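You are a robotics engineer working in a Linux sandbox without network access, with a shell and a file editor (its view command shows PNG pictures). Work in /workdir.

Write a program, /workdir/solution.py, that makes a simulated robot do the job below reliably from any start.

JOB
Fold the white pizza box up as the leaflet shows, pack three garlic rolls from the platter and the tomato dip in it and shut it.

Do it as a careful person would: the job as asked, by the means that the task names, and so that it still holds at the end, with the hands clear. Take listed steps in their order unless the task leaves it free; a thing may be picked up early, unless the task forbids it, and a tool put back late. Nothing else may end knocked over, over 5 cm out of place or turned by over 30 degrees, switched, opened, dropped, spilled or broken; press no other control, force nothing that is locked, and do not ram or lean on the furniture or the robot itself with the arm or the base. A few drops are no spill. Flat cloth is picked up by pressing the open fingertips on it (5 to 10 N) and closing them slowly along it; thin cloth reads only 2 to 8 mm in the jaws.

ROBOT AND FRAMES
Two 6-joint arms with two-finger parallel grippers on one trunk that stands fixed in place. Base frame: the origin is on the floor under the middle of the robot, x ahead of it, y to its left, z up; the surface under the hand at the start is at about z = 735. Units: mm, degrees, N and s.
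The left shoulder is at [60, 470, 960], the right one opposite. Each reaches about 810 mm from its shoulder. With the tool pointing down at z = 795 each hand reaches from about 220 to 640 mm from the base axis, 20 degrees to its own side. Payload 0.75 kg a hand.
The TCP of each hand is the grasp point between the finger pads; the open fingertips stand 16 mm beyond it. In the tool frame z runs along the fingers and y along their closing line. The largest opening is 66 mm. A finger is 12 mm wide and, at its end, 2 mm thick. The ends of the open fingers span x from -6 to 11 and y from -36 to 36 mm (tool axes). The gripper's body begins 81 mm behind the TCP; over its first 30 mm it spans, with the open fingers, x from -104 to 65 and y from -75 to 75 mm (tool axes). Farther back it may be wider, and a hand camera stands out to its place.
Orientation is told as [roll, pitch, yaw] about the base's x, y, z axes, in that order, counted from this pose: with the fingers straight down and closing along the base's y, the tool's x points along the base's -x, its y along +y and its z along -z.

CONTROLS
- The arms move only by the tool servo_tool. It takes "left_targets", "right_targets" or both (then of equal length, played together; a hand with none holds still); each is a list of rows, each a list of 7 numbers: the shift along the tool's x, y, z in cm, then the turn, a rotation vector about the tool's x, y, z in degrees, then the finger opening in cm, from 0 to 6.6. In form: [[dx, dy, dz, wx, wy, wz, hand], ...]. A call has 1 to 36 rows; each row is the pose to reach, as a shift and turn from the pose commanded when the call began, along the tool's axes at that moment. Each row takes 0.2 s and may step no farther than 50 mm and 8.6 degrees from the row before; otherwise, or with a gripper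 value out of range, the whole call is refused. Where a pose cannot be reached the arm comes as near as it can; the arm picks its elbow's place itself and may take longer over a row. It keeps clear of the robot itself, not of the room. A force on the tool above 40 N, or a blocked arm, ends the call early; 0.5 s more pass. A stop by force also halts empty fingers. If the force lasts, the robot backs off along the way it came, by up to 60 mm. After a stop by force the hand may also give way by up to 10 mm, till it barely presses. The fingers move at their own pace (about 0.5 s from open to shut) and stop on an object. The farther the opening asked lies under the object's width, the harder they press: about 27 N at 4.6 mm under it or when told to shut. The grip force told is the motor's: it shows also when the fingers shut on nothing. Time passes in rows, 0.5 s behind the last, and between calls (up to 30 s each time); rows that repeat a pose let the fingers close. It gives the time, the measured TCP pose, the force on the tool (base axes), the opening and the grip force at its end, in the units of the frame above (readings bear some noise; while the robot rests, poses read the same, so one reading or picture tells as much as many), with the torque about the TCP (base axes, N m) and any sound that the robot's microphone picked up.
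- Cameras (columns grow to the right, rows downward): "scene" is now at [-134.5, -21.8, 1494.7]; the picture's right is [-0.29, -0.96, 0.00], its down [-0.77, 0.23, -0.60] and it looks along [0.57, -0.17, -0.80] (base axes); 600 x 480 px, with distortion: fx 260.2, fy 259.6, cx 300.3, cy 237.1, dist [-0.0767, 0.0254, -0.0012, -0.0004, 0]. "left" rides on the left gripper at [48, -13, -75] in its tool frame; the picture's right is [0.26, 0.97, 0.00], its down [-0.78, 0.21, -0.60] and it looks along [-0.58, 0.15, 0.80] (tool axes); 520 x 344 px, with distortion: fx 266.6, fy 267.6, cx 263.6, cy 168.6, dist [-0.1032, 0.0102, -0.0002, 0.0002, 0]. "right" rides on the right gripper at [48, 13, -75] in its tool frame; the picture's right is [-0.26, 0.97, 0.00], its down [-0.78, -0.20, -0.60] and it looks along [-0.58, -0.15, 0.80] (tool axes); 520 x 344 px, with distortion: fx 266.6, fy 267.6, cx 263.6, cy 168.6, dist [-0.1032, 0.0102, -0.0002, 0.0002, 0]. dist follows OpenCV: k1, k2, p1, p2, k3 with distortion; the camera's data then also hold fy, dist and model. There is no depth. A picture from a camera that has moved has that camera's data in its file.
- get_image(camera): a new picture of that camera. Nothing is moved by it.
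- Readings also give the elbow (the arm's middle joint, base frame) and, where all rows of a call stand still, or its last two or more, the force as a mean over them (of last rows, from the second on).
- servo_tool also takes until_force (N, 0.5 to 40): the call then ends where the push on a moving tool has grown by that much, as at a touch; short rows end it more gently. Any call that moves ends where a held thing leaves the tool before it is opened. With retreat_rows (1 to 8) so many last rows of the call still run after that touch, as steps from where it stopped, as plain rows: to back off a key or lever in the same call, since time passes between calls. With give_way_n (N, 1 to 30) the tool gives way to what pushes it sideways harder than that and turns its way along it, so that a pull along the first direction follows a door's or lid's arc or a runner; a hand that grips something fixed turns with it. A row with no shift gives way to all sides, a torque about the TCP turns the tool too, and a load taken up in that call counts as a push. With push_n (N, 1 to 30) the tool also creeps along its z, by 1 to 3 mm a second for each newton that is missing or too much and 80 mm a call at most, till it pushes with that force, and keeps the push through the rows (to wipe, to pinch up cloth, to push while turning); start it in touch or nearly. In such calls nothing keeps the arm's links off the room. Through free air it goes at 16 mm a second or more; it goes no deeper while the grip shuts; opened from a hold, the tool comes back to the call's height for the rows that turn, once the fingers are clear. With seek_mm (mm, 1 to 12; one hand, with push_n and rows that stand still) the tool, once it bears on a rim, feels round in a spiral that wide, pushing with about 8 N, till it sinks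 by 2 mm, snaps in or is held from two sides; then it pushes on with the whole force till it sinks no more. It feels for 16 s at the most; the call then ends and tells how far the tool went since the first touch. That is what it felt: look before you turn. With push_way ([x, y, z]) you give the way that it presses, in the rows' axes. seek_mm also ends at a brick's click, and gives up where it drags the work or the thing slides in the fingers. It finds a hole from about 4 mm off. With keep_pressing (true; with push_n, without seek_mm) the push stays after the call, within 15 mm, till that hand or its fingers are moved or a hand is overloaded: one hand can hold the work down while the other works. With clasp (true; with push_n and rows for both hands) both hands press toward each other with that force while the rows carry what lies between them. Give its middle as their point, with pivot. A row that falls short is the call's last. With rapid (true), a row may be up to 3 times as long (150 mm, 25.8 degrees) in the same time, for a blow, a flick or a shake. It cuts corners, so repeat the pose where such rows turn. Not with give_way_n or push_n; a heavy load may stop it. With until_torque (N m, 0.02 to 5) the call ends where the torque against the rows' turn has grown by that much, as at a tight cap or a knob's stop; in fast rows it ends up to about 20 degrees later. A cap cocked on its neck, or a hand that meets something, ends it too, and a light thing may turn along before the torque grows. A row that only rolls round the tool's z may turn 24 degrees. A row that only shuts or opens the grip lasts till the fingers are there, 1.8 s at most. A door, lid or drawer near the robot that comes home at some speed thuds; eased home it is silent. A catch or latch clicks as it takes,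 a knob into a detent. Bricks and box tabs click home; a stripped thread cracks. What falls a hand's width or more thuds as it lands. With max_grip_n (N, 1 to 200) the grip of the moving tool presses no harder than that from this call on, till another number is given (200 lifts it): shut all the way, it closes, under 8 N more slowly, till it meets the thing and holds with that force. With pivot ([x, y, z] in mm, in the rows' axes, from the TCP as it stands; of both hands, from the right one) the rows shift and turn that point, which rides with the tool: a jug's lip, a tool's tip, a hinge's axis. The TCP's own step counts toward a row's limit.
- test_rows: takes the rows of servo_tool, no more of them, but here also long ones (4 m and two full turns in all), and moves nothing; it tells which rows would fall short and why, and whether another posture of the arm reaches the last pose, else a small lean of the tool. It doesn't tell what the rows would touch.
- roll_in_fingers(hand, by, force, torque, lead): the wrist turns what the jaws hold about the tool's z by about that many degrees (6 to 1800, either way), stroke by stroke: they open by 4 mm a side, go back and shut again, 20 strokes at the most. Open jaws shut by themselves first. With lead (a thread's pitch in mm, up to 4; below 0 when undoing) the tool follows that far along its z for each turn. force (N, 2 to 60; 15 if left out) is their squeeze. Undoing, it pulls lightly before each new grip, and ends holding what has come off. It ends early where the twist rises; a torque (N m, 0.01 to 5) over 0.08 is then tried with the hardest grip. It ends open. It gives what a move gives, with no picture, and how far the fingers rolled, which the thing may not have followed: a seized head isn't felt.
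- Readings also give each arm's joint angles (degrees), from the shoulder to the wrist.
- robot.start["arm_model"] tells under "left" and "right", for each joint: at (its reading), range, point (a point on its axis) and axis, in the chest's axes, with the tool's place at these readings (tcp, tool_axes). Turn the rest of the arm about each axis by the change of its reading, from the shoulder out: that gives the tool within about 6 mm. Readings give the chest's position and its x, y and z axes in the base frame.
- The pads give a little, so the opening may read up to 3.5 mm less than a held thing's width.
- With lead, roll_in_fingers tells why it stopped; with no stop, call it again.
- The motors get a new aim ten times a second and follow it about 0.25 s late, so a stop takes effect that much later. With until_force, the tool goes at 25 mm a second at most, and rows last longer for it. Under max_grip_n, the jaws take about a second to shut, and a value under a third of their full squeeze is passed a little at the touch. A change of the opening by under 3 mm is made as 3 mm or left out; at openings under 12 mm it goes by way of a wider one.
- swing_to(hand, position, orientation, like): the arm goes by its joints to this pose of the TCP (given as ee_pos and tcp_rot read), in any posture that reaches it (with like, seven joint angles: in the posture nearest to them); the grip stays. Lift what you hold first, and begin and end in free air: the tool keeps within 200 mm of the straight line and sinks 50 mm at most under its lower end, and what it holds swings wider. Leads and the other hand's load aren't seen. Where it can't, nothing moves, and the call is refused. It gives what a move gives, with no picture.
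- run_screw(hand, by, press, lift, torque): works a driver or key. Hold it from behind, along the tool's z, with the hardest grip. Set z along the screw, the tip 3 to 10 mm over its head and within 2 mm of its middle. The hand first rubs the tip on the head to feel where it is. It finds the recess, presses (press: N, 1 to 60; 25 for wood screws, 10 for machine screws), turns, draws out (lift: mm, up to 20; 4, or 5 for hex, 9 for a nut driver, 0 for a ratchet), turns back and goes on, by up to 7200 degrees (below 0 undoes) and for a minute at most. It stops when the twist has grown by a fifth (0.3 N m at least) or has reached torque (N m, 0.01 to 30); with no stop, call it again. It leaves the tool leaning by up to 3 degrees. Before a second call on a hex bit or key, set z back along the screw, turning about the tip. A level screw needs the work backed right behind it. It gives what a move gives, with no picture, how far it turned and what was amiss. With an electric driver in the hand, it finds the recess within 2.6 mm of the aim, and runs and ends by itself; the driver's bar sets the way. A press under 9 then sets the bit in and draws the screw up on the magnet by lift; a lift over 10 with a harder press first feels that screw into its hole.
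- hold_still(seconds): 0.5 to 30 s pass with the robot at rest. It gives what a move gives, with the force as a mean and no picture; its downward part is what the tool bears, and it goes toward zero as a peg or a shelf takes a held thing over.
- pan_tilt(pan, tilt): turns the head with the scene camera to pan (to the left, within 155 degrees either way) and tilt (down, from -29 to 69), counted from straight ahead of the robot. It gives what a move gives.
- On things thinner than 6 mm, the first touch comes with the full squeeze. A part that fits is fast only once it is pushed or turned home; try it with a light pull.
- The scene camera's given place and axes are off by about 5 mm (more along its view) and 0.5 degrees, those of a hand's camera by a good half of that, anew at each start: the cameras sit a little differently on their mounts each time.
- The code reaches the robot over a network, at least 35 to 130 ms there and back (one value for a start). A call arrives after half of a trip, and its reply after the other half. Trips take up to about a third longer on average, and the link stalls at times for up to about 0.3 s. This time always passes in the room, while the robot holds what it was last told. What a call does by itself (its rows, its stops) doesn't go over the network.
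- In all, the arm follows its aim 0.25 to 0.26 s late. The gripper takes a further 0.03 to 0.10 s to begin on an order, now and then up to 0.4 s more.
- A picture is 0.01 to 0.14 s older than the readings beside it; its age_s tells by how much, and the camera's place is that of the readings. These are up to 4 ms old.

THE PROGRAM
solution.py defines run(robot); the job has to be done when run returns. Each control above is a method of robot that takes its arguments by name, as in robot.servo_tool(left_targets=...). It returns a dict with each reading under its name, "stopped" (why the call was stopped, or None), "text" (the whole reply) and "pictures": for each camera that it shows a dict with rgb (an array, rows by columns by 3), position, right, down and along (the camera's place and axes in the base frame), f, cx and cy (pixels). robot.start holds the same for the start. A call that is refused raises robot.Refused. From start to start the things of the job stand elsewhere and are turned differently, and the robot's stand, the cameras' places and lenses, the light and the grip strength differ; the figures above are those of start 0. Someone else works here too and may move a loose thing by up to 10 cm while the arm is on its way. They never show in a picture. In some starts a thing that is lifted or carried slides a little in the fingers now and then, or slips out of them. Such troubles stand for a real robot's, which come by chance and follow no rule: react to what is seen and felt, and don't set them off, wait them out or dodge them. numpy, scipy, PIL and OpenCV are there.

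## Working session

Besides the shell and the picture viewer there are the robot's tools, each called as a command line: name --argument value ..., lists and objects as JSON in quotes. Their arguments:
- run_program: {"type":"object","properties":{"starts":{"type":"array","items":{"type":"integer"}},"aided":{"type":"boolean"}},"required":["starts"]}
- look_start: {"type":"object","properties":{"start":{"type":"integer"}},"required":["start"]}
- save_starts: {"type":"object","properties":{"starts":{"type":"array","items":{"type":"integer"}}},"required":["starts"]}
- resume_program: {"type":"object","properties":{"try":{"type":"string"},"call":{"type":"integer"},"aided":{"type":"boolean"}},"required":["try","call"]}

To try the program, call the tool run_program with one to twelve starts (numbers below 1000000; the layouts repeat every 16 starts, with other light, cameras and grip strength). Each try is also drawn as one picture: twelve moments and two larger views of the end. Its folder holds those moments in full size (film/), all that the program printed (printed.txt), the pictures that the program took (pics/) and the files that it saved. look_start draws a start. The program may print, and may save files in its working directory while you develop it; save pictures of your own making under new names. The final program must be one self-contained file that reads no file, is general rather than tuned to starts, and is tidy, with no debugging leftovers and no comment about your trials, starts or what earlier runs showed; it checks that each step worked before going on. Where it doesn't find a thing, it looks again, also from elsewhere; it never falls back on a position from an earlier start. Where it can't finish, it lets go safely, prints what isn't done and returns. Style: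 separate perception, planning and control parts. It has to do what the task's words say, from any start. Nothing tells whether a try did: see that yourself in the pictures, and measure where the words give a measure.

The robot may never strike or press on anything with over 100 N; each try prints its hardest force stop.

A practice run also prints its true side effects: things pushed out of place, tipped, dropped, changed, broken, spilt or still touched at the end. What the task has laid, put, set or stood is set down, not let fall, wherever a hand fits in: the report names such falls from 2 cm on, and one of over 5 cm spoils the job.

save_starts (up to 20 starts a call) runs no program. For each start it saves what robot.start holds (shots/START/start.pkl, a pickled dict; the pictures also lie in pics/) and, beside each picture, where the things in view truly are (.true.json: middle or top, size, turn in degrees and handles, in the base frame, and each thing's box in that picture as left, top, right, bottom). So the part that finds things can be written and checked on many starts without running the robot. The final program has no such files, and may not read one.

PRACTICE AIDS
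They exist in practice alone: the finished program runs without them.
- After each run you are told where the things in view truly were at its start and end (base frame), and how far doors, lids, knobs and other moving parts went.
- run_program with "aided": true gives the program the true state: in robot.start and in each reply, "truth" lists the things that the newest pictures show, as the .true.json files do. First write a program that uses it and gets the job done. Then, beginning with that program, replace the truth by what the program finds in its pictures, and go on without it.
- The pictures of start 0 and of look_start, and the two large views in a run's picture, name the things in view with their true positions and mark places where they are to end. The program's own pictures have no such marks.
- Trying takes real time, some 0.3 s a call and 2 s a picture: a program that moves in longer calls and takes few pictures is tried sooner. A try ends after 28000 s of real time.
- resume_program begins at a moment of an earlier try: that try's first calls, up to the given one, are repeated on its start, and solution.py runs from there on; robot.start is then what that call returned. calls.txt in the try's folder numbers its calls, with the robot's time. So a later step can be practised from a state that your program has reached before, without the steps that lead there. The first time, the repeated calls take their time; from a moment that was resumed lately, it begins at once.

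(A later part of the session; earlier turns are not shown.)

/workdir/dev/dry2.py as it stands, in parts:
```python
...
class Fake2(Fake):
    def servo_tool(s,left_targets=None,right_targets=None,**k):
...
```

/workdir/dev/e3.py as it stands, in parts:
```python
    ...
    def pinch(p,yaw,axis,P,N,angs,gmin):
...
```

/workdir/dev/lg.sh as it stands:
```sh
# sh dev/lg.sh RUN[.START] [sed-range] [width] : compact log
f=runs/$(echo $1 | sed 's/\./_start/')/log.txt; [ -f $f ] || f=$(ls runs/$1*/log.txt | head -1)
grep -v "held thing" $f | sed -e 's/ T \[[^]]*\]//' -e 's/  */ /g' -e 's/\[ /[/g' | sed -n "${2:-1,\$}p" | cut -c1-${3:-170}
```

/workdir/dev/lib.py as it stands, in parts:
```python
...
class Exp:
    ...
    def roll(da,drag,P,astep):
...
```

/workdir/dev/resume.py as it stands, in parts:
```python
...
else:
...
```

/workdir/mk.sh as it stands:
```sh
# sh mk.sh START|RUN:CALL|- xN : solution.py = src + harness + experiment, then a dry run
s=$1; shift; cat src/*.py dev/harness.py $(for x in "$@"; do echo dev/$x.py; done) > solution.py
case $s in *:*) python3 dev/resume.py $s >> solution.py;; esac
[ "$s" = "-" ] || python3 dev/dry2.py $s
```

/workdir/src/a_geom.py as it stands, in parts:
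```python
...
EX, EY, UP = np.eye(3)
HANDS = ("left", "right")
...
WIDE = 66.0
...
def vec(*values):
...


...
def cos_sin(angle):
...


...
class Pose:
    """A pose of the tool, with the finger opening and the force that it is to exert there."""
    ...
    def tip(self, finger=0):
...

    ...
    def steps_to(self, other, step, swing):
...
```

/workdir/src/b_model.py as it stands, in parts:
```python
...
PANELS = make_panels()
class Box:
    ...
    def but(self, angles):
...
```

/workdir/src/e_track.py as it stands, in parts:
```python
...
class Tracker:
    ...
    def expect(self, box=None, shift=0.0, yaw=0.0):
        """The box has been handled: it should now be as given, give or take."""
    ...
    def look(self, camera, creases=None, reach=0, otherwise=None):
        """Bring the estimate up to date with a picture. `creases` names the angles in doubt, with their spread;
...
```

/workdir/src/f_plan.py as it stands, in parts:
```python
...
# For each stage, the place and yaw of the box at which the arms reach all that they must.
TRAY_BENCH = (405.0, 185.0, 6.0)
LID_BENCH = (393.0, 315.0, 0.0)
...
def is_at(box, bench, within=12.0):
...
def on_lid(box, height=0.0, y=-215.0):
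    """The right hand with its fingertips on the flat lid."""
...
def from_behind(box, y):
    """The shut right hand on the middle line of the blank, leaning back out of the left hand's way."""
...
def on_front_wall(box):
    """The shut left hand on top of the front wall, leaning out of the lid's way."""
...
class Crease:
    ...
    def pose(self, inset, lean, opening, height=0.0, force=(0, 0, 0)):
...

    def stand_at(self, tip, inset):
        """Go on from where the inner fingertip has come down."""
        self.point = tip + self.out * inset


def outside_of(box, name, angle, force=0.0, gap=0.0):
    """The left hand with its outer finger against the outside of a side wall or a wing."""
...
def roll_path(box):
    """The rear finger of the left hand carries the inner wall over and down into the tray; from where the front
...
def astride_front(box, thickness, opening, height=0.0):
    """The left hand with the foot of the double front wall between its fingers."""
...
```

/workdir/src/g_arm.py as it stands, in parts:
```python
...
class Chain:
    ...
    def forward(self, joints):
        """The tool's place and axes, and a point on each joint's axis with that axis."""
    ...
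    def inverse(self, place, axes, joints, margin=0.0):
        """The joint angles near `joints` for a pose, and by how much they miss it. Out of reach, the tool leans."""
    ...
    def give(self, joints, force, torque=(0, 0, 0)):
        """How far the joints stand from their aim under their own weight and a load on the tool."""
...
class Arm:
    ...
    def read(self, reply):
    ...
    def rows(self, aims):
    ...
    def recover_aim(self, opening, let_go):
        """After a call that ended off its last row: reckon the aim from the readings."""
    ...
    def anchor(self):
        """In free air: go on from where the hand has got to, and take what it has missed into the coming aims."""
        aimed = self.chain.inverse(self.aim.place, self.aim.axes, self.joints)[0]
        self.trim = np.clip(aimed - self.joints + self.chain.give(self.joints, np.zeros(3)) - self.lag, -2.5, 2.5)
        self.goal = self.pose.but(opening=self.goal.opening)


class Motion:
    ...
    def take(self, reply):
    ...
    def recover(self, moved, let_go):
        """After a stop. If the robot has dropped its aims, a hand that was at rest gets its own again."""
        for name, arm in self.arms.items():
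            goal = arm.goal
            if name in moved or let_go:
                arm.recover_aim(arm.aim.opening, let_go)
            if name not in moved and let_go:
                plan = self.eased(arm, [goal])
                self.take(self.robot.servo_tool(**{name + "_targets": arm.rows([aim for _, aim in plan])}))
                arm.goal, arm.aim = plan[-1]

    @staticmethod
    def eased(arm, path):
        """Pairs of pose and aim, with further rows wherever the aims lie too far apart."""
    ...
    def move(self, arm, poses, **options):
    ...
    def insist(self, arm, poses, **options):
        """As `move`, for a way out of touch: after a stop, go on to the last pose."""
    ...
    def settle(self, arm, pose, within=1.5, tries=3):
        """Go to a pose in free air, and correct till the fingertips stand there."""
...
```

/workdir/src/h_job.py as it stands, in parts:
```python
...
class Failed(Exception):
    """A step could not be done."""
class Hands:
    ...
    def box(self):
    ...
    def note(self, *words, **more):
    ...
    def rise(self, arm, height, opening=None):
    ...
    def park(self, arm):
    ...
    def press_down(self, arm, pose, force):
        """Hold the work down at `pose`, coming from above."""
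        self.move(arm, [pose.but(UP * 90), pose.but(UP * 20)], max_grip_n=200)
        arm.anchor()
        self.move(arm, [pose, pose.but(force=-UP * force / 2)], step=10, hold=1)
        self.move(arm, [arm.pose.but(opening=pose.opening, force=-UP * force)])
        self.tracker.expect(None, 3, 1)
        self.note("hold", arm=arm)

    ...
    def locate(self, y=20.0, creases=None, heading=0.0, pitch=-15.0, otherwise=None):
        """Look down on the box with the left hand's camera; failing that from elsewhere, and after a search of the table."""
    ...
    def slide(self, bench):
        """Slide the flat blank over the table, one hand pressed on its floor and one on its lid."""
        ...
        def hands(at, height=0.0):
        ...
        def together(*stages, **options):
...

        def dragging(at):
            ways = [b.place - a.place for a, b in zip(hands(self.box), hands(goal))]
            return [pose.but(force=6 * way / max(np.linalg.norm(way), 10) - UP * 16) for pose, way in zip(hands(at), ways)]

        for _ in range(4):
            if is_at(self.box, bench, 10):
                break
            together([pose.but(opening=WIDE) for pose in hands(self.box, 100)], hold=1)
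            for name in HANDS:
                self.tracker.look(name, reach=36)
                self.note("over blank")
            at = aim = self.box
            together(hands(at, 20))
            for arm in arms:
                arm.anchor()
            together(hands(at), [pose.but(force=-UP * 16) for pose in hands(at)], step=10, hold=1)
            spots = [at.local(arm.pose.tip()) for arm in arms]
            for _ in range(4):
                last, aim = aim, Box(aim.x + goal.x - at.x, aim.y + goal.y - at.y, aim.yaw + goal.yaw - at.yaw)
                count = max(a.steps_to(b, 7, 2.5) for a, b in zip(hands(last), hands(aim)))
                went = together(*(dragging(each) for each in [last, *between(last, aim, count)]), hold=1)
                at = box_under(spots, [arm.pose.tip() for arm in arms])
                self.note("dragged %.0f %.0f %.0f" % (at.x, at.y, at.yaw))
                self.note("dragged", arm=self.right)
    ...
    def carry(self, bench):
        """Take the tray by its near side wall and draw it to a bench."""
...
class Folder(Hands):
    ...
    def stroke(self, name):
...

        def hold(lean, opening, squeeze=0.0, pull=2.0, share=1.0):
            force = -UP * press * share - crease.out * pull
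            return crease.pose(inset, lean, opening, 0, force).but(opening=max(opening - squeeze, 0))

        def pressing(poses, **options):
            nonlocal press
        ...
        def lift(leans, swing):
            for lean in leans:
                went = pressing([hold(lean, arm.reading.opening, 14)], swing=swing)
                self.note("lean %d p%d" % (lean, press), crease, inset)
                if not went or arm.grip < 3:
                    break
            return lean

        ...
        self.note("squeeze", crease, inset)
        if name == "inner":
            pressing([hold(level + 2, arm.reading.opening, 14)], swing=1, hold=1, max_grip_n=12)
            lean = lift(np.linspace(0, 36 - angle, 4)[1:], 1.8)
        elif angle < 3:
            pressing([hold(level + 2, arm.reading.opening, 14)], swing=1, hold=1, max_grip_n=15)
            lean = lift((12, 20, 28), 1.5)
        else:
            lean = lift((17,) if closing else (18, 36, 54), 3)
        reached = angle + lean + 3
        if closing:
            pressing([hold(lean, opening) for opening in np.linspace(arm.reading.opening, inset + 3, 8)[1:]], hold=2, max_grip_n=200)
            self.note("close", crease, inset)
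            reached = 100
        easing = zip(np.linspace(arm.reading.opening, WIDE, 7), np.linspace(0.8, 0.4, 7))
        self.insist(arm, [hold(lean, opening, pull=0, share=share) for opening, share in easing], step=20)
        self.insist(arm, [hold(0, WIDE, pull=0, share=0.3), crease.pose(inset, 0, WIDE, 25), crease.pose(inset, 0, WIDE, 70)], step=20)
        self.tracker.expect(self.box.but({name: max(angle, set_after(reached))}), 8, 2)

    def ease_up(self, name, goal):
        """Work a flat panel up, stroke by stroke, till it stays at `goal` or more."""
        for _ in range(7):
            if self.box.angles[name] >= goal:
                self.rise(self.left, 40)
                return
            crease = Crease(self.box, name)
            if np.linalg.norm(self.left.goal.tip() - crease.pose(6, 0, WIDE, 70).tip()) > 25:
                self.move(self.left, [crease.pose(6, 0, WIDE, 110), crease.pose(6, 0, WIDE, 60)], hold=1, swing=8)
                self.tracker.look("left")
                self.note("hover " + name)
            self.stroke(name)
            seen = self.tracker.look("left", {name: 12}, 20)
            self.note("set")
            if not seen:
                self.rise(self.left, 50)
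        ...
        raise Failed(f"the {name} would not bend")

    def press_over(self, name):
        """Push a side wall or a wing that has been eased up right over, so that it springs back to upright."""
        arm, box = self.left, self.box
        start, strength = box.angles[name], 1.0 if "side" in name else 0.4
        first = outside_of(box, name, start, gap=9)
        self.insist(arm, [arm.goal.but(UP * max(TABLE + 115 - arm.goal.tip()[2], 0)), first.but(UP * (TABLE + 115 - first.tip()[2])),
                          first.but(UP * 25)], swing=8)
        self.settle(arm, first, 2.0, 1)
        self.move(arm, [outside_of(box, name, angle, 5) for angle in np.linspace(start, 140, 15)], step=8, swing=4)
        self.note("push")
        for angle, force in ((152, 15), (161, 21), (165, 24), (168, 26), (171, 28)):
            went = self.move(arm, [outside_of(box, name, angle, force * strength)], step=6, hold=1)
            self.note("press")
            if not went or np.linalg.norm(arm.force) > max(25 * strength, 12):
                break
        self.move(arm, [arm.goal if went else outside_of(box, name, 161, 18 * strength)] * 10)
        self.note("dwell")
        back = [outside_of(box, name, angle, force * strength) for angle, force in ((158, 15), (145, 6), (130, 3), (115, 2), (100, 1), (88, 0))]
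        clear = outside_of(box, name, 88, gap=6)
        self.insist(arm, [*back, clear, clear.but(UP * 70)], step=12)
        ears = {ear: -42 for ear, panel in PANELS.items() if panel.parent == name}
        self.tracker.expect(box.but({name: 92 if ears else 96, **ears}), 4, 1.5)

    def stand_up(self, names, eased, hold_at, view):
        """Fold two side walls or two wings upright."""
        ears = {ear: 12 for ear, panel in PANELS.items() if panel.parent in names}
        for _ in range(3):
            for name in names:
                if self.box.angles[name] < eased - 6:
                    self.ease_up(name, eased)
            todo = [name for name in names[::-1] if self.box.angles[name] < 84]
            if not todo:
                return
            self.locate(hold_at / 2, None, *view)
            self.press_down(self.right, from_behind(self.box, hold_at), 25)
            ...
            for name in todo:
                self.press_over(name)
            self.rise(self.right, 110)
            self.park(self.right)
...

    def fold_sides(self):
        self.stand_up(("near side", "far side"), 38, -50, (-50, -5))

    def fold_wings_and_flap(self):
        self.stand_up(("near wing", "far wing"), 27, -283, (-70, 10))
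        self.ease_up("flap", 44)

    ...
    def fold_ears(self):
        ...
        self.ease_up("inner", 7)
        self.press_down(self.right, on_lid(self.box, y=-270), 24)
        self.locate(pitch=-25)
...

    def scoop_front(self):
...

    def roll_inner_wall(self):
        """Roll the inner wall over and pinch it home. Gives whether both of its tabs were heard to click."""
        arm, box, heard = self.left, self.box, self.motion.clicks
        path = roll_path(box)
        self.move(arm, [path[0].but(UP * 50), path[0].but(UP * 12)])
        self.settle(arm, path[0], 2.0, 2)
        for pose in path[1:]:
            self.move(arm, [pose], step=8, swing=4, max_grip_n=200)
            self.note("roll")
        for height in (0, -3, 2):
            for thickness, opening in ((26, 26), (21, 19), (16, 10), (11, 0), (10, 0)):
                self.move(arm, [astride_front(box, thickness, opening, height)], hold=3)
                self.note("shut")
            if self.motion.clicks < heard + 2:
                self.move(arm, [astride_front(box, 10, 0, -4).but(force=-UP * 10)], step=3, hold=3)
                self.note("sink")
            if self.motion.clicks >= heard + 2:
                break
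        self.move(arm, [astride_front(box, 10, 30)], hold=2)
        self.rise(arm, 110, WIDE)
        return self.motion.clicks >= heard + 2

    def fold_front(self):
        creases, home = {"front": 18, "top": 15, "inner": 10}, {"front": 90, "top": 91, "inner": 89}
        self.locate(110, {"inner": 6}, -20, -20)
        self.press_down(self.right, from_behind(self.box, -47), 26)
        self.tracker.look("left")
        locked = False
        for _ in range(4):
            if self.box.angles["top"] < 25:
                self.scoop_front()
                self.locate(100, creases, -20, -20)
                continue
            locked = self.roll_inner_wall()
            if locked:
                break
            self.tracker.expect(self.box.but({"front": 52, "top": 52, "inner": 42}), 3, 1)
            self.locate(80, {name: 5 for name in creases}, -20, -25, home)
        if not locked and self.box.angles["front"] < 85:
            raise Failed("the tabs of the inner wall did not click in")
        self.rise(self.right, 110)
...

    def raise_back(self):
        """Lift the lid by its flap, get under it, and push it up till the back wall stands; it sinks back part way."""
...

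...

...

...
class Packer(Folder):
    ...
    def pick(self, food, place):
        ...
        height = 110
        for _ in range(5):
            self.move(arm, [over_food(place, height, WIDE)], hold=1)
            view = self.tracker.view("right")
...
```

```bash
cd /workdir; cat > tmp/p1.py <<'E'
import re
def sub(path, old, new):
    s=open(path).read(); assert s.count(old)==1,(path,old[:60],s.count(old)); open(path,'w').write(s.replace(old,new))
G='src/g_arm.py'; H='src/h_job.py'; F='src/f_plan.py'
sub(G,'''        aimed = self.chain.inverse(self.aim.place, self.aim.axes, self.joints)[0]
        self.trim = np.clip(aimed - self.joints + self.chain.give(self.joints, np.zeros(3)) - self.lag, -2.5, 2.5)
        self.goal = self.pose.but(opening=self.goal.opening)
''','''        due = self.joints - self.chain.give(self.joints, np.zeros(3)) + self.lag
        reckoned = Pose(*self.chain.forward(due)[:2], self.aim.opening)
        if reckoned.steps_to(self.aim, 28, 5) > 1:
            self.aim = reckoned
        self.trim = np.clip(self.chain.inverse(self.aim.place, self.aim.axes, self.joints)[0] - due, -2.5, 2.5)
        self.goal = self.pose.but(opening=self.goal.opening)
''')
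sub(G,'''        for name, arm in self.arms.items():
            goal = arm.goal
            if name in moved or let_go:
                arm.recover_aim(arm.aim.opening, let_go)
            if name not in moved and let_go:
                plan = self.eased(arm, [goal])
                self.take(self.robot.servo_tool(**{name + "_targets": arm.rows([aim for _, aim in plan])}))
                arm.goal, arm.aim = plan[-1]
''','''        resting = [(arm, arm.goal) for name, arm in self.arms.items() if name not in moved and let_go]
        for _ in range(4):
            for name, arm in self.arms.items():
                if name in moved or let_go:
                    arm.recover_aim(arm.aim.opening, let_go)
            if not resting:
                return
            arm, goal = resting[0]
            plan = self.eased(arm, [goal])
            self.take(self.robot.servo_tool(**{arm.name + "_targets": arm.rows([aim for _, aim in plan])}))
            arm.goal, arm.aim = plan[-1]
            if "measured one" not in (self.stopped or ""):
                return
        for arm in self.arms.values():
            arm.recover_aim(arm.aim.opening, True)
''')
sub(H,'''        arm.anchor()
        self.move(arm, [pose, pose.but(force=-UP * force / 2)], step=10, hold=1)
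        self.move(arm, [arm.pose.but(opening=pose.opening, force=-UP * force)])
        self.tracker.expect(None, 3, 1)
''','''        for attempt in range(3):
            if attempt:
                self.insist(arm, [pose.but(UP * 20)], hold=1)
            arm.anchor()
            self.move(arm, [pose, pose.but(force=-UP * force / 2)], step=10, hold=1)
            self.move(arm, [arm.pose.but(opening=pose.opening, force=-UP * force)])
            if arm.force[2] > force / 2:
                break
        self.tracker.expect(None, 3, 1)
''')
sub(H,'''        def hold(lean, opening, squeeze=0.0, pull=2.0, share=1.0):
            force = -UP * press * share - crease.out * pull
            return crease.pose(inset, lean, opening, 0, force).but(opening=max(opening - squeeze, 0))
''','''        def hold(lean, opening, squeeze=0.0, pull=2.0, share=1.0):
            force = -UP * press * share - crease.out * pull
            least = crease.upright_at(inset, lean) - 2 if closing and squeeze else 0
            return crease.pose(inset, lean, opening, 0, force).but(opening=max(opening - squeeze, least))
''')
sub(H,"if not went or arm.grip < 3:","if not went or arm.grip < 3.5:")
sub(H,'''            lean = lift((17,) if closing else (18, 36, 54), 3)
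        reached = angle + lean + 3
        if closing:
            pressing([hold(lean, opening) for opening in np.linspace(arm.reading.opening, inset + 3, 8)[1:]], hold=2, max_grip_n=200)
            self.note("close", crease, inset)
            reached = 100
''','''            lean = lift((18, 36, 52), 3)
        reached, shut = angle + lean + 3, crease.upright_at(inset, lean)
        if closing and not self.motion.stopped and arm.reading.opening > shut + 3:
            pressing([hold(lean, opening) for opening in np.linspace(arm.reading.opening, shut, 8)[1:]], hold=2)
            self.note("close", crease, inset)
            reached = 97 if arm.reading.opening < shut + 6 else reached
''')
sub(F,'''    def stand_at(self''','''    def upright_at(self, inset, lean):
        """The opening at which the fingers have closed the panel to just past upright."""
        return float(vec(inset - self.length / 8, self.length) @ cos_sin(lean)) - 5

    def stand_at(self''')
sub(H,'''    def ease_up(self, name, goal):
        """Work a flat panel up, stroke by stroke, till it stays at `goal` or more."""
        for _ in range(7):
            if self.box.angles[name] >= goal:
                self.rise(self.left, 40)
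                return
''','''    def keep_near(self, within):
        """Strokes make the box creep: bring it back to its bench where it has strayed."""
        locked = self.box.angles["front"] > 80
        if not is_at(self.box, LID_BENCH if locked else TRAY_BENCH, within):
            self.rise(self.left, 50)
            self.carry(LID_BENCH) if locked else self.slide(TRAY_BENCH)

    def ease_up(self, name, goal):
        """Work a flat panel up, stroke by stroke, till it stays at `goal` or more."""
        for _ in range(8):
            if self.box.angles[name] >= goal:
                self.rise(self.left, 40)
                return
            self.keep_near(40)
''')
sub(H,'''    def press_over(self, name):''','''    def press_over(self, name, firmly):''')
sub(H,'''        start, strength = box.angles[name], 1.0 if "side" in name else 0.4
''','''        start, side = box.angles[name], "side" in name
''')
sub(H,'''        self.settle(arm, first, 2.0, 1)
        self.move(arm, [outside_of(box, name, angle, 5) for angle in np.linspace(start, 140, 15)], step=8, swing=4)
        self.note("push")
        for angle, force in ((152, 15), (161, 21), (165, 24), (168, 26), (171, 28)):
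            went = self.move(arm, [outside_of(box, name, angle, force * strength)], step=6, hold=1)
            self.note("press")
            if not went or np.linalg.norm(arm.force) > max(25 * strength, 12):
                break
        self.move(arm, [arm.goal if went else outside_of(box, name, 161, 18 * strength)] * 10)
        self.note("dwell")
        back = [outside_of(box, name, angle, force * strength) for angle, force in ((158, 15), (145, 6), (130, 3), (115, 2), (100, 1), (88, 0))]
''','''        self.settle(arm, first, 2.0, 1)
        if np.linalg.norm(first.tip() - arm.pose.tip()) > 14:
            self.rise(arm, 60)
            return
        self.move(arm, [outside_of(box, name, angle, 5) for angle in np.linspace(start, 140, 15)], step=8, swing=4)
        self.note("push")
        stages = ((152, 15), (159, 19), (163, 23))[:2 + firmly] if side else ((152, 6), (161, 8), (165, 10), (168, 10), (171, 11))
        for angle, force in stages:
            self.move(arm, [outside_of(box, name, angle, force)], step=6, hold=1)
            self.note("press")
            if np.linalg.norm(arm.force) > (26 if side else 12):
                break
        if not side:
            self.move(arm, [arm.goal] * 8)
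        back = [outside_of(box, name, angle, force * (1.0 if side else 0.4))
                for angle, force in ((154, 12), (145, 6), (130, 3), (115, 2), (100, 1), (88, 0))]
''')
sub(H,"box.but({name: 92 if ears else 96, **ears})","box.but({name: 89 if side else 98, **ears})")
sub(H,'''        for _ in range(3):
            for name in names:
                if self.box.angles[name] < eased - 6:
                    self.ease_up(name, eased)
            todo = [name for name in names[::-1] if self.box.angles[name] < 84]
            if not todo:
                return
''','''        for attempt in range(4):
            for name in names:
                if self.box.angles[name] < eased - 4:
                    self.ease_up(name, eased)
            todo = [name for name in names[::-1] if self.box.angles[name] < upright]
            if not todo:
                return
            self.keep_near(20 if attempt else 32)
''')
sub(H,"def stand_up(self, names, eased, hold_at, view):","def stand_up(self, names, eased, upright, hold_at, view):")
sub(H,"                self.press_over(name)\n","                self.press_over(name, self.box.angles[name] > 70)\n")
sub(H,'''self.stand_up(("near side", "far side"), 38, -50, (-50, -5))''','''self.stand_up(("near side", "far side"), 37, 82, -50, (-50, -5))''')
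sub(H,'''self.stand_up(("near wing", "far wing"), 27, -283, (-70, 10))''','''self.stand_up(("near wing", "far wing"), 27, 88, -308, (-70, 10))''')
sub(F,"TRAY_BENCH = (405.0, 185.0, 6.0)","TRAY_BENCH = (410.0, 185.0, 6.0)")
sub(H,"self.press_down(self.right, on_lid(self.box, y=-270), 24)","self.press_down(self.right, on_lid(self.box, y=-262), 24)")
E
python3 tmp/p1.py; grep -n "def on_lid" -A3 src/f_plan.py; cat dev/all.py; ls dev; cat dev/x13.py | head -30
```

```text
81:def on_lid(box, height=0.0, y=-215.0):
82-    """The right hand with its fingertips on the flat lid."""
83-    return Pose.at_tip(box.world((0, y, CARD + 3 + height)), tool(62 + box.yaw / 3, 36), 40)
84-
@guarded
def run(D): do_steps(D)
all.py
base.py
calls.py
ctl0.py
ctl1.py
dry.py
dry2.py
dryall.py
e1.py
e2.py
e3.py
e4.py
e5.py
e6.py
e7.py
fit0.py
fitk.py
g1.py
harness.py
kin.py
lg.sh
lib.py
mont.py
rect.py
replay.py
resume.py
showfit.py
t1.py
t2.py
t3.py
t4.py
t5.py
t6.py
t7.py
vis.py
x1.py
x10.py
x11.py
x12.py
x13.py
x13_ok.py
x14.py
x2.py
x3.py
x4.py
x5.py
x6.py
x7.py
x8.py
x9.py
def on_lid_face(box,back,lid,s,lean,gap=0.0,force=0.0,opening=0.0):
    bent=box.but({'back':back,'lid':lid}); inward=bent.frames()['lid'][0][:,2]
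    return Pose.at_tip(panel_point(bent,'lid',0,-134.5-s,-1)-inward*gap,leaning(box,-lean),opening,-1,inward*force)
def on_flap(box,back,opening,lean,height=0.0):
    bent=box.but({'back':back*0.82,'lid':back*0.2}); axes=leaning(box,-lean)
    return Pose.at_tip(panel_point(bent,'flap',0,-287.8)-axes[:,2]*(15+height),axes,opening)
def raise_back(D):
    arm,box=D.right,D.box
    D.press_down(D.left,Pose.at_tip(box.world((0,68,56.5)),leaning(box,62),0),22)
    lean=min(90-box.angles['flap'],32)
    D.move(arm,[on_flap(box,0,46,lean,120),on_flap(box,0,46,lean,50)],hold=1)
    D.tracker.expect(None,3,1); D.tracker.look('right'); D.note('over flap',arm=arm); box=D.box; D.tracker.view('scene')
    D.settle(arm,on_flap(box,0,46,lean,38),2.0,1)
    D.move(arm,[on_flap(box,0,46,lean),on_flap(box,0,20,lean),on_flap(box,0,0,lean)],step=14,hold=3,max_grip_n=12); D.note('pinch',arm=arm)
    D.move(arm,[on_flap(box,b,0,lean-b/2.6) for b in np.linspace(0,60,16)],hold=3,carrying=True); D.note('lifted',arm=arm)
    D.move(arm,[on_flap(box,b,0,lean-b/2.6) for b in np.linspace(54,20,8)]+[on_flap(box,19,g,lean-12,h) for g,h in ((30,0),(46,0),(46,50))],max_grip_n=200); D.note('let',arm=arm)
    first=on_lid_face(box,12,0,140,52,14,0,WIDE); back=-box.axes[:,1]*50
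    D.move(arm,[first.but(back+UP*110),first.but(back+UP*10),first]); D.note('under',arm=arm)
    for rows in (((20,4,141,52,10),(35,8,141,53,6),(50,9,141,55,2)),((62,10,141,58,0),(75,10,141,61,0),(88,11,141,64,0)),((90,17,141,64,0),)):
        D.move(arm,[on_lid_face(box,*r,1.5,WIDE) for r in rows],step=16,hold=1); D.note('up',arm=arm)
    D.move(arm,[arm.goal]*6); D.note('dwell',arm=arm)
    D.move(arm,[on_lid_face(box,*r,0,WIDE) for r in ((75,10,141,61,0),(60,9,141,58,0),(45,5,141,55,6),(34,0,141,52,14))]+[on_lid_face(box,34,0,141,50,14,0,WIDE).but(back*1.6+UP*20)],step=22)
    D.rise(D.left,90,WIDE)
    D.tracker.expect(box.but({'back':38,'lid':0}),4,2); D.note('raised')
def at_flap_crease(box,opened,flap,lift=0.0,gap=0.0,push=0.0):
    """The left hand astride the flap's crease: one fingertip on the lid, the other on the flap."""
    bent=box.but({'back':89,'lid':91-opened,'flap':flap})
    inner=panel_point(bent,'lid',0,-250,-1); normal=bent.frames()['flap'][0][:,2]
    outer=panel_point(bent,'flap',0,-287.8-32,-1)-normal*gap
    across=box.local(outer)-box.local(inner)
```

```bash
cd /workdir; cat > tmp/p2.py <<'E'
exec(open('tmp/p1.py').read().split("sub(G,")[0])
sub(H,"on_lid(self.box, y=-262)","on_lid(self.box, y=-266)")
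s=open(H).read()
a=s.index("    def roll_inner_wall(self):"); b=s.index("    def raise_back(self):")
s=s[:a]+'''    def roll_inner_wall(self):
        arm, path = self.left, roll_path(self.box)
        self.move(arm, [path[0].but(UP * 50), path[0].but(UP * 12)])
        self.settle(arm, path[0], 2.0, 2)
        for pose in path[1:]:
            self.move(arm, [pose], step=8, swing=4, max_grip_n=200)
            self.note("roll")

    def pinch_home(self, locked):
        """Pinch the foot of the double wall shut, and drag its inner wall down, till the tabs are `locked`."""
        arm, box = self.left, self.box
        for height in (0, -3):
            for thickness, opening in ((26, 26), (21, 19), (16, 10), (11, 0), (10, 0)):
                self.move(arm, [astride_front(box, thickness, opening, height)], hold=3, max_grip_n=200)
                self.note("shut")
            if not locked() and arm.reading.opening < 12:
                self.move(arm, [arm.pose.but(opening=0, force=-UP * force) for force in (0, 0, 10, 20, 28)], hold=3, max_grip_n=16)
                self.note("sink")
            if locked():
                break
        self.insist(arm, [astride_front(box, 10, 30)], hold=2, max_grip_n=200)
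        self.rise(arm, 110, WIDE)

    def fold_front(self):
        creases, home = {"front": 18, "top": 15, "inner": 10}, {"front": 90, "top": 91, "inner": 89}
        heard = self.motion.clicks

        def locked():
            return self.motion.clicks >= heard + 2

        self.locate(110, {"inner": 6}, -20, -20)
        self.press_down(self.right, from_behind(self.box, -47), 26)
        self.tracker.look("left")
        for _ in range(5):
            if self.box.angles["top"] < 25:
                self.scoop_front()
                self.locate(100, creases, -20, -20)
                continue
            if self.box.angles["front"] < 80:
                self.roll_inner_wall()
                self.pinch_home(locked)
            else:
                self.press_down(self.left, on_front_wall(self.box), 28)
                self.rise(self.left, 70, WIDE)
            if locked():
                break
            self.tracker.expect(self.box.but({"front": 52, "top": 48, "inner": 55}), 3, 1)
            self.locate(80, {name: 5 for name in creases}, -20, -25, home)
        if not locked() and self.box.angles["front"] < 85:
            raise Failed("the tabs of the inner wall did not click in")
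        self.rise(self.right, 110)
        self.park(self.right)
        self.tracker.expect(self.box.but({**home, **{name: 90 for name in PANELS if "side" in name or "front ear" in name}}), 3, 1)

'''+s[b:]
open(H,'w').write(s)
sub(H,'''            together([pose.but(opening=WIDE) for pose in hands(self.box, 100)], hold=1)
            for name in HANDS:
                self.tracker.look(name, reach=36)
                self.note("over blank")
''','''            together([pose.but(opening=WIDE) for pose in hands(self.box, 100)], hold=1)
            seen = [self.tracker.look(name, reach=36) for name in HANDS]
            self.note("over blank")
            if not any(seen):
                self.park(self.right)
                self.tracker.expect(None, 40, 10)
                self.locate(40, heading=-40)
                continue
''')
sub(H,'''        for _ in range(4):
            if is_at(self.box, bench, 10):''','''        for _ in range(5):
            if is_at(self.box, bench, 10):''')
E
python3 tmp/p2.py; sh mk.sh 4 dryall 2>&1 | grep -v table | tail -12; cat dev/dryall.py; for r in 043.3 043.7 043.20; do sh dev/lg.sh $r | sed -n '/^## 6/,$p' | cut -c1-150; done | grep -v -e ' tuck ' -e ' let ' -e ' low ' -e ' behind ' -e ' stop '| head -150
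```

```text
  !! 30 [('stroke', 1407), ('pressing', 1395)] {'left platform': 10}
['## 0 find the blank n=0 t=0', '## 1 slide it within reach n=5 t=0', '## 2 fold the sides up n=14 t=0', '## 3 fold the ears in n=103 t=0', '## 4 fold the front wall and lock the inner wall n=155 t=0', '295   0s FAILED fold the front wall and lock the inner wall: the tabs of the inner wall did not click in tip [-54 104 212] F [0 0 1] T [0. 0. 0.] g 66/10 | (407,173,2) ']
dry ok 295 calls
@guarded
def run(D):
    D.tracker.expect(Box(D.R.truth.x,D.R.truth.y,D.R.truth.yaw)); D.tracker.expect=(lambda f: lambda box=None,*a: f(box if box is None or box.yaw!=22 else None,*a))(D.tracker.expect)
    roll=D.roll_inner_wall; D.roll_inner_wall=lambda: roll() or True
    def pack():
        D.park(D.left)
        for p,slot in zip(((272,-372),(727,-327),(660,-182),(362,-215)),SLOTS):
            D.inventory(); p=vec(*p,747); D.move(D.right,[over_food(p,h,WIDE) for h in(170,0,72)]); pitch=pitch_for(p); D.move(D.right,[over_slot(D.box,slot,max(pitch - 16, min(pitch + 8, 12)),h,0) for h in(76,0,100)])
        try: D.loose=lambda *a:[]; D.sweep(ROLL)
        except Failed: pass
        D.park(D.right)
    D.pack=pack
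    do_steps(D); print([l for l in LOG if l[:2]=='##' or 'FAIL' in l],file=sys.stderr)
## 6 raise the back wall and the lid n=398 t=761
400 764s inspect fit 141 0.75 d(-2,-0,0) !T=91 !I=89 | (383,341,-2) P~50
403 772s pinch tip [-83 8 23] F [0 1 4] g 2/33 | (380,342,-2 z2 t1) P~50
404 775s carried tip [-83 8 24] F [-3 5 8] g 2/33 | (387,202,-1 z3 t1) P~50
407 780s inspect fit 144 0.71 d(-2,-2,0) !T=91 !I=89 | (387,202,-1) P~50
410 787s hold tip [-1 65 54] F [-4 1 26] g 0/26 | (387,202,-1) P~50
412 790s over flap fit 76 0.82 d(-2,1,0) | (387,202,-1) P=50
414 796s pinch tip [2 -292 16] F [-2 -2 0] g 2/14 | (387,202,-1) P=56
415 801s lifted tip [5 -196 191] F [-5 -6 -3] g 2/14 | (387,202,-2 z4 t3) L=11 P=24
418 808s under tip [1 -250 56] F [-2 -3 1] g 66/0 | (387,201,-2) P=46
419 816s up tip [1 -26 225] F [-2 -5 0] g 66/0 | (387,201,-2) L=15 P=46
424 827s inspect fit 131 0.68 d(-1,1,1) | (388,203,-2) B=34 P~44
## 7 pack the rolls and the dip n=424 t=827
426 833s inspect fit 152 0.78 d(-1,1,1) | (388,203,-2) B=34
429 841s pinch tip [-83 11 22] F [-2 0 3] g 2/34 | (386,203,-2 z2 t1) B=34
430 847s carried tip [-82 12 21] F [-4 -3 3] g 2/33 | (417,-19,-90) B=34
433 853s inspect fit 119 0.66 d(3,-0,0) | (417,-19,-90) B=34
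436 859s over box fit 126 0.81 d(3,0,0) | (417,-19,-90) B=34
437 859s inside [] outside [3, 1] tip [-400 -100 200] F [1 2 0] g 66/0 | (417,-19,-90) B=34
440 864s food [450. -310. 747.] moved 6 tip [304 40 128] F [0 2 2] g 66/0 | (417,-19,-90) B=34
442 866s food [449. -311. 747.] moved 1 tip [294 38 64] F [-1 0 2] g 66/0 | (417,-19,-90) B=34
446 873s grip tip [291 30 17] F [1 0 4] g 40/5 | (417,-19,-90) B=34
449 878s over slot fit 40 0.69 d(3,0,0) | (417,-19,-90) B=34
452 883s down tip [31 -25 8] F [1 -2 4] g 40/4 | (417,-19,-90) B=34
455 887s over box fit 114 0.70 d(3,1,0) | (417,-19,-90) B=34
456 887s inside [[31.0, -27.0]] outside [2, 1] tip [-401 -101 200] F [1 0 0] g 66/0 | (417,-19,-90) B=34
459 892s food [368. -304. 747.] moved 3 tip [287 -45 125] F [0 1 2] g 66/0 | (417,-19,-90) B=34
461 893s food [369. -303. 747.] moved 1 tip [284 -51 59] F [0 0 1] g 66/0 | (417,-19,-90) B=34
464 899s grip tip [284 -50 17] F [0 0 2] g 42/3 | (417,-19,-90) B=34
467 905s over slot fit 43 0.57 d(3,1,0) | (417,-19,-90) B=34
470 910s down tip [-33 28 7] F [6 -5 6] g 42/3 | (417,-19,-90) B=34
473 914s over box fit 117 0.75 d(4,1,1) | (418,-20,-91) B=34
474 914s inside [[-29.0, 23.0], [31.0, -29.0]] outside [1, 1] tip [-400 -109 200] F [-1 -1 0] g 66/0 | (418,-20,-91) B=34
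477 918s food [290. -296. 747.] moved 1 tip [278 -122 125] F [0 1 1] g 66/0 | (418,-20,-91) B=34
479 920s food [289. -295. 747.] moved 1 tip [279 -123 59] F [0 1 1] g 66/0 | (418,-20,-91) B=34
483 928s grip tip [279 -125 16] F [0 0 3] g 40/4 | (418,-20,-91) B=34
486 933s over slot fit 30 0.71 d(4,2,1) | (418,-20,-91) B=34
489 938s down tip [-31 -26 7] F [2 -1 2] g 40/4 | (418,-20,-91) B=34
492 943s over box fit 123 0.76 d(4,1,1) | (418,-20,-91) B=34
493 943s inside [[-29.0, 25.0], [-25.0, -35.0], [31.0, -29.0]] outside [0, 1] tip [-401 -109 201] F [0 0 0] g 66/0 | (418,-20,-91) B=34
496 948s food [528. -318. 747.] moved 3 tip [300 116 124] F [0 1 1] g 66/0 | (418,-20,-91) B~34
498 950s food [528. -318. 747.] moved 0 tip [294 113 60] F [-1 1 1] g 66/0 | (418,-20,-91) B=34
502 957s grip tip [294 114 15] F [0 2 4] g 40/4 | (418,-20,-91) B=34
505 963s over slot fit 71 0.88 d(4,2,1) | (418,-20,-91) B=34
508 968s down tip [26 26 10] F [3 -2 4] g 40/5 | (420,-20,-90) B=33
511 974s over box fit 108 0.70 d(2,2,1) | (422,-21,-90) B=33
512 974s inside [[-29.0, 27.0], [-23.0, -33.0], [33.0, -25.0], [28.0, 22.0]] outside [0, 0] tip [-404 -106 201] F [0 -1 0] g 66/0 | (422,-21,-90) B=33
## 8 shut the lid n=513 t=977
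515 980s inspect fit 115 0.66 d(2,1,1) | (422,-21,-90) B=33 P~44 Wf~99 Wn=100
518 988s pinch tip [-82 12 23] F [1 1 6] g 2/32 | (422,-17,-89) B=33 P~44 Wf~99 Wn=99
519 994s carried tip [-82 11 24] F [-1 1 12] g 2/33 | (384,201,-1) B=35 P~44 Wf~99 Wn=99
522 1000s inspect fit 141 0.77 d(-1,1,1) | (384,201,-1) B=35 P~44 Wf~99 Wn=99
525 1006s hold tip [-2 69 54] F [-5 0 25] g 0/25 | (384,201,-1) B=35 P~44 Wf~99 Wn~99
527 1016s over tip [-2 -18 104] F [-3 -6 3] g 0/24 | (385,201,-1) B=90 L=52 P=44 Wf=99 Wn=99
532 1026s astride tip [-3 54 107] F [3 -3 1] g 66/0 | (385,203,-1) B=90 L=65 P=44 Wf=99 Wn=99
535 1033s flap tip [-2 44 93] F [0 4 2] g 42/1 | (385,202,-1) B=86 L=73 P=105 Wf=99 Wn~99
538 1039s open tip [-3 60 76] F [-3 1 1] g 59/0 | (384,202,0) B=87 L=82 P=93 Wf=99 Wn~99
539 1041s press tip [-2 57 62] F [0 1 2] g 51/0 | (384,202,0) B=87 L=90 P=90 Wf=99 Wn~99
540 1044s press tip [-4 58 54] F [1 0 12] g 51/0 | (384,202,0) B=88 L=93 P=86 Wf=99 Wn~99
545 1053s inspect fit 153 0.68 d(-0,1,0) | (384,203,0) B~88 L=93 P=86 Wf=99 Wn=99
546 1053s DONE tip [-78 67 144] F [3 -3 -1] g 66/0 | (384,203,0) F=90 T=94 I=85 B=88 L=93 P=86 Sf=90 Eff=90 Ebf~90 Wf~99 Sn=90 Efn~90 Ebn=90 Wn=99
## 6 raise the back wall and the lid n=411 t=770
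413 773s inspect fit 154 0.74 d(-5,-1,1) !T=91 !I=89 | (373,341,-1) P~51
416 781s pinch tip [-85 10 24] F [-1 1 4] g 2/26 | (369,341,0) P~51
417 784s carried tip [-85 9 24] F [-1 3 8] g 2/26 | (387,201,-1) P~51
420 790s inspect fit 151 0.74 d(-4,0,0) !T=91 !I=89 | (387,201,-1) P~51
423 796s hold tip [-5 68 54] F [-3 0 24] g 0/19 | (387,201,-1) P~51
425 799s over flap fit 81 0.82 d(-4,1,1) | (387,201,-1) P=51
427 804s pinch tip [1 -293 16] F [-1 -1 1] g 2/14 | (387,201,-1) P=56
428 809s lifted tip [0 -196 191] F [-3 -6 -2] g 2/13 | (387,201,-1 z3 t1) L=12 P=24
431 816s under tip [-3 -252 55] F [-2 -2 2] g 66/0 | (387,201,-1) P=45
432 824s up tip [-5 -27 222] F [-4 -5 1] g 66/0 | (388,201,-1) L=16 P=45
437 835s inspect fit 132 0.70 d(-3,-1,0) | (388,201,-1) B=33 P~43
## 7 pack the rolls and the dip n=437 t=835
439 841s inspect fit 144 0.74 d(-4,-0,0) | (388,201,-1) B=33
442 849s pinch tip [-85 9 23] F [1 2 6] g 2/26 | (386,201,-1) B=33
443 855s carried tip [-80 8 23] F [-6 -3 5] g 2/26 | (419,-18,-90) B=33
446 861s inspect fit 112 0.62 d(-2,-3,1) | (419,-18,-91) B=33
449 867s over box fit 83 0.51 d(-2,-2,1) | (419,-18,-91) B=33
450 867s inside [] outside [3, 1] tip [-394 -107 204] F [1 3 -1] g 66/0 | (419,-18,-91) B=33
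453 872s food [472. -260. 747.] moved 1 tip [244 60 128] F [0 0 1] g 66/0 | (419,-18,-91) B=33
455 873s food [473. -259. 747.] moved 1 tip [244 58 63] F [-1 1 2] g 66/0 | (419,-18,-91) B=33
459 881s grip tip [242 58 16] F [-1 0 3] g 41/3 | (419,-18,-91) B=33
462 885s over slot fit 47 0.69 d(-2,-2,1) | (419,-18,-91) B=33
464 889s down tip [36 -28 8] F [1 0 1] g 41/3 | (419,-18,-91) B=33
467 893s over box fit 128 0.80 d(-0,-0,1) | (418,-19,-91) B=33
468 893s inside [[31.0, -25.0]] outside [2, 1] tip [-397 -106 204] F [0 1 0] g 66/0 | (418,-19,-91) B=33
471 898s food [400. -292. 747.] moved 3 tip [274 -11 126] F [-1 0 1] g 66/0 | (418,-19,-91) B=33
473 899s food [401. -291. 747.] moved 1 tip [275 -14 61] F [0 1 2] g 66/0 | (418,-19,-91) B=33
477 906s grip tip [274 -13 16] F [0 -1 3] g 42/3 | (418,-19,-91) B=33
480 911s over slot fit 36 0.55 d(-1,-1,1) | (418,-19,-91) B=33
483 916s down tip [-31 24 7] F [7 -4 4] g 42/3 | (418,-19,-91) B=33
486 920s over box fit 116 0.72 d(-1,-1,1) | (420,-19,-91) B=33
487 920s inside [[-31.0, 25.0], [31.0, -27.0]] outside [1, 1] tip [-397 -108 205] F [0 1 0] g 66/0 | (420,-19,-91) B=33
490 925s food [326. -324. 747.] moved 1 tip [306 -91 125] F [0 1 1] g 66/0 | (420,-19,-91) B=33
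492 926s food [327. -323. 747.] moved 1 tip [308 -93 61] F [0 0 2] g 66/0 | (420,-19,-91) B=33
495 933s grip tip [305 -91 17] F [0 0 2] g 41/4 | (420,-19,-91) B=33
499 938s over slot fit 117 0.84 d(-1,-0,1) | (420,-19,-91) B=33
502 944s down tip [-30 -30 9] F [1 0 2] g 41/4 | (420,-19,-91) B=33
505 949s over box fit 109 0.71 d(-0,-0,1) | (420,-19,-91) B=33
506 949s inside [[-27.0, -35.0], [-29.0, 27.0], [33.0, -27.0]] outside [0, 1] tip [-397 -108 205] F [1 0 0] g 66/0 | (420,-19,-91) B=33
509 954s food [546. -226. 747.] moved 2 tip [206 132 129] F [-1 1 1] g 66/0 | (420,-19,-91) B=33
511 955s food [546. -226. 747.] moved 0 tip [205 129 64] F [0 1 2] g 66/0 | (420,-19,-91) B=33
514 961s grip tip [205 130 16] F [1 -1 3] g 41/5 | (420,-19,-91) B=33
517 967s over slot fit 66 0.71 d(-1,0,1) | (420,-19,-91) B=33
519 971s down tip [29 25 12] F [0 -1 4] g 41/3 | (424,-19,-90) B=33
522 976s over box fit 117 0.75 d(-2,-0,1) | (427,-22,-91) B=32
523 976s inside [[-27.0, -31.0], [-31.0, 29.0], [33.0, -25.0], [30.0, 24.0]] outside [0, 0] tip [-400 -115 205] F [1 0 -1] g 66/0 | (427,-22,-91) B=32
## 8 shut the lid n=524 t=980
526 983s inspect fit 136 0.70 d(-2,-1,1) | (427,-22,-91) B=32 P~43 Wf~99 Wn=101
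529 991s pinch tip [-81 7 21] F [-2 -2 3] g 2/26 | (427,-20,-91) B=32 P~43 Wf~99 Wn=101
530 997s carried tip [-85 10 22] F [-1 0 2] g 2/25 | (391,199,-1) B=32 P~43 Wf~99 Wn=101
533 1003s inspect fit 143 0.69 d(-4,1,0) | (391,199,-1) B=32 P~43 Wf~99 Wn=101
536 1009s hold tip [-3 70 54] F [-4 1 27] g 0/18 | (391,199,-1) B=32 P~43 Wf~99 Wn~101
538 1019s over tip [0 -22 103] F [-3 -6 3] g 0/18 | (391,199,-1) B=90 L=51 P=43 Wf=99 Wn=101
543 1029s astride tip [-5 54 107] F [3 -3 0] g 66/0 | (391,202,-1) B=90 L=65 P=43 Wf=99 Wn=101
546 1036s flap tip [-4 43 93] F [0 3 3] g 42/2 | (392,201,-1) B=86 L=73 P=101 Wf=99 Wn~101
549 1041s open tip [-5 62 75] F [-2 1 0] g 58/0 | (391,200,-1) B=87 L=83 P=93 Wf=99 Wn~101
550 1042s press tip [-4 57 61] F [0 1 3] g 51/0 | (391,201,-1) B=88 L=90 P=89 Wf=99 Wn~101
551 1045s press tip [-8 58 51] F [-1 1 10] g 51/0 | (391,201,-1) B=88 L=95 P=85 Wf~99 Wn=100
556 1055s inspect fit 140 0.68 d(-3,0,0) | (391,201,-1) B~88 L=95 P=85 Wf=99 Wn=100
557 1055s DONE tip [-82 67 144] F [3 -2 -1] g 66/0 | (391,201,-1) F=90 T=94 I=85 B=88 L=95 P=85 Sf=90 Eff=90 Ebf~90 Wf~99 Sn=90 Efn~90 Ebn=90 Wn=100
## 6 raise the back wall and the lid n=349 t=675
351 678s inspect fit 144 0.72 d(-7,3,1) !T=91 !I=89 | (386,342,-1) P~49
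354 686s pinch tip [-89 10 24] F [0 0 4] g 2/33 | (386,342,-1 z2 t1) P~49
355 689s carried tip [-88 10 24] F [-1 1 1] g 2/33 | (394,197,-1 z3 t2) P~49
358 695s inspect fit 154 0.76 d(-5,4,1) !T=91 !I=89 | (394,196,-1) P~49
361 701s hold tip [-6 72 54] F [-1 -3 21] g 0/24 | (394,196,-1) P~49
363 704s over flap fit 66 0.77 d(-4,3,1) | (394,196,-1) P=49
365 710s pinch tip [2 -290 15] F [-1 -2 1] g 2/14 | (394,196,-1) P=57
366 715s lifted tip [0 -189 189] F [-2 -6 -1] g 2/14 | (394,196,-1) L=12 P=22
369 722s under tip [-1 -250 52] F [-2 -2 2] g 66/0 | (394,196,-1) P=47
370 729s up tip [-1 -24 218] F [-3 -6 0] g 66/0 | (394,196,-1) L=16 P=47
375 741s inspect fit 135 0.67 d(-6,5,0) | (394,197,-1) B=33 P~44
## 7 pack the rolls and the dip n=375 t=741
377 747s inspect fit 151 0.76 d(-6,5,0) | (394,197,-1) B=33
380 755s pinch tip [-88 15 22] F [0 0 6] g 2/33 | (394,197,-1) B=33
381 761s carried tip [-84 7 22] F [-2 -3 0] g 2/33 | (421,-23,-91 z3 t1) B=33
384 766s inspect fit 145 0.74 d(1,5,1) | (421,-23,-91) B=33
387 773s over box fit 94 0.66 d(1,5,1) | (421,-23,-91) B=33
388 773s inside [] outside [3, 1] tip [-400 -110 203] F [0 1 -1] g 66/0 | (421,-23,-91) B=33
391 778s food [452. -290. 747.] moved 1 tip [268 35 127] F [-1 0 2] g 66/0 | (421,-23,-91) B=33
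393 779s food [451. -291. 747.] moved 1 tip [267 36 61] F [0 1 1] g 66/0 | (421,-23,-91) B=33
396 786s grip tip [267 34 17] F [0 -1 3] g 41/3 | (421,-23,-91) B=33
399 790s over slot fit 48 0.79 d(2,5,1) | (421,-23,-91) B=33
401 794s down tip [28 -28 7] F [4 -2 3] g 41/3 | (421,-23,-91) B=33
404 798s over box fit 95 0.68 d(1,5,1) | (421,-23,-91) B=33
405 798s inside [[31.0, -31.0]] outside [2, 1] tip [-401 -111 203] F [-1 1 0] g 66/0 | (421,-23,-91) B=33
408 802s food [378. -260. 747.] moved 1 tip [236 -42 128] F [-1 1 0] g 66/0 | (421,-23,-91) B=33
410 804s food [377. -259. 747.] moved 1 tip [237 -40 62] F [0 0 2] g 66/0 | (421,-23,-91) B=33
```

```bash
cd /workdir; python3 - <<'E'
s=open('dev/dryall.py').read()
s=s.replace("    roll=D.roll_inner_wall; D.roll_inner_wall=lambda: roll() or True\n","    pinch=D.pinch_home\n    def pinched(locked): pinch(locked); D.motion.clicks+=2\n    D.pinch_home=pinched\n")
open('dev/dryall.py','w').write(s)
E
sh mk.sh 4 dryall 2>&1 | grep -v table | tail -12 | cut -c1-400; sh mk.sh - all
```

```text
  !! 30 [('stroke', 1407), ('pressing', 1395)] {'left platform': 10}
  !! 237 [('stroke', 1407), ('pressing', 1395)] {'left platform': 13}
  !! 287 [('stand_up', 1497), ('press_over', 1461)] {'left platform': 13}
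['## 0 find the blank n=0 t=0', '## 1 slide it within reach n=5 t=0', '## 2 fold the sides up n=14 t=0', '## 3 fold the ears in n=103 t=0', '## 4 fold the front wall and lock the inner wall n=155 t=0', '## 5 crease the wings and the flap n=214 t=0', '## 6 raise the back wall and the lid n=340 t=0', '## 7 pack the rolls and the dip n=368 t=0', '## 8 shut the lid n=403 t=0']
dry ok 429 calls
```

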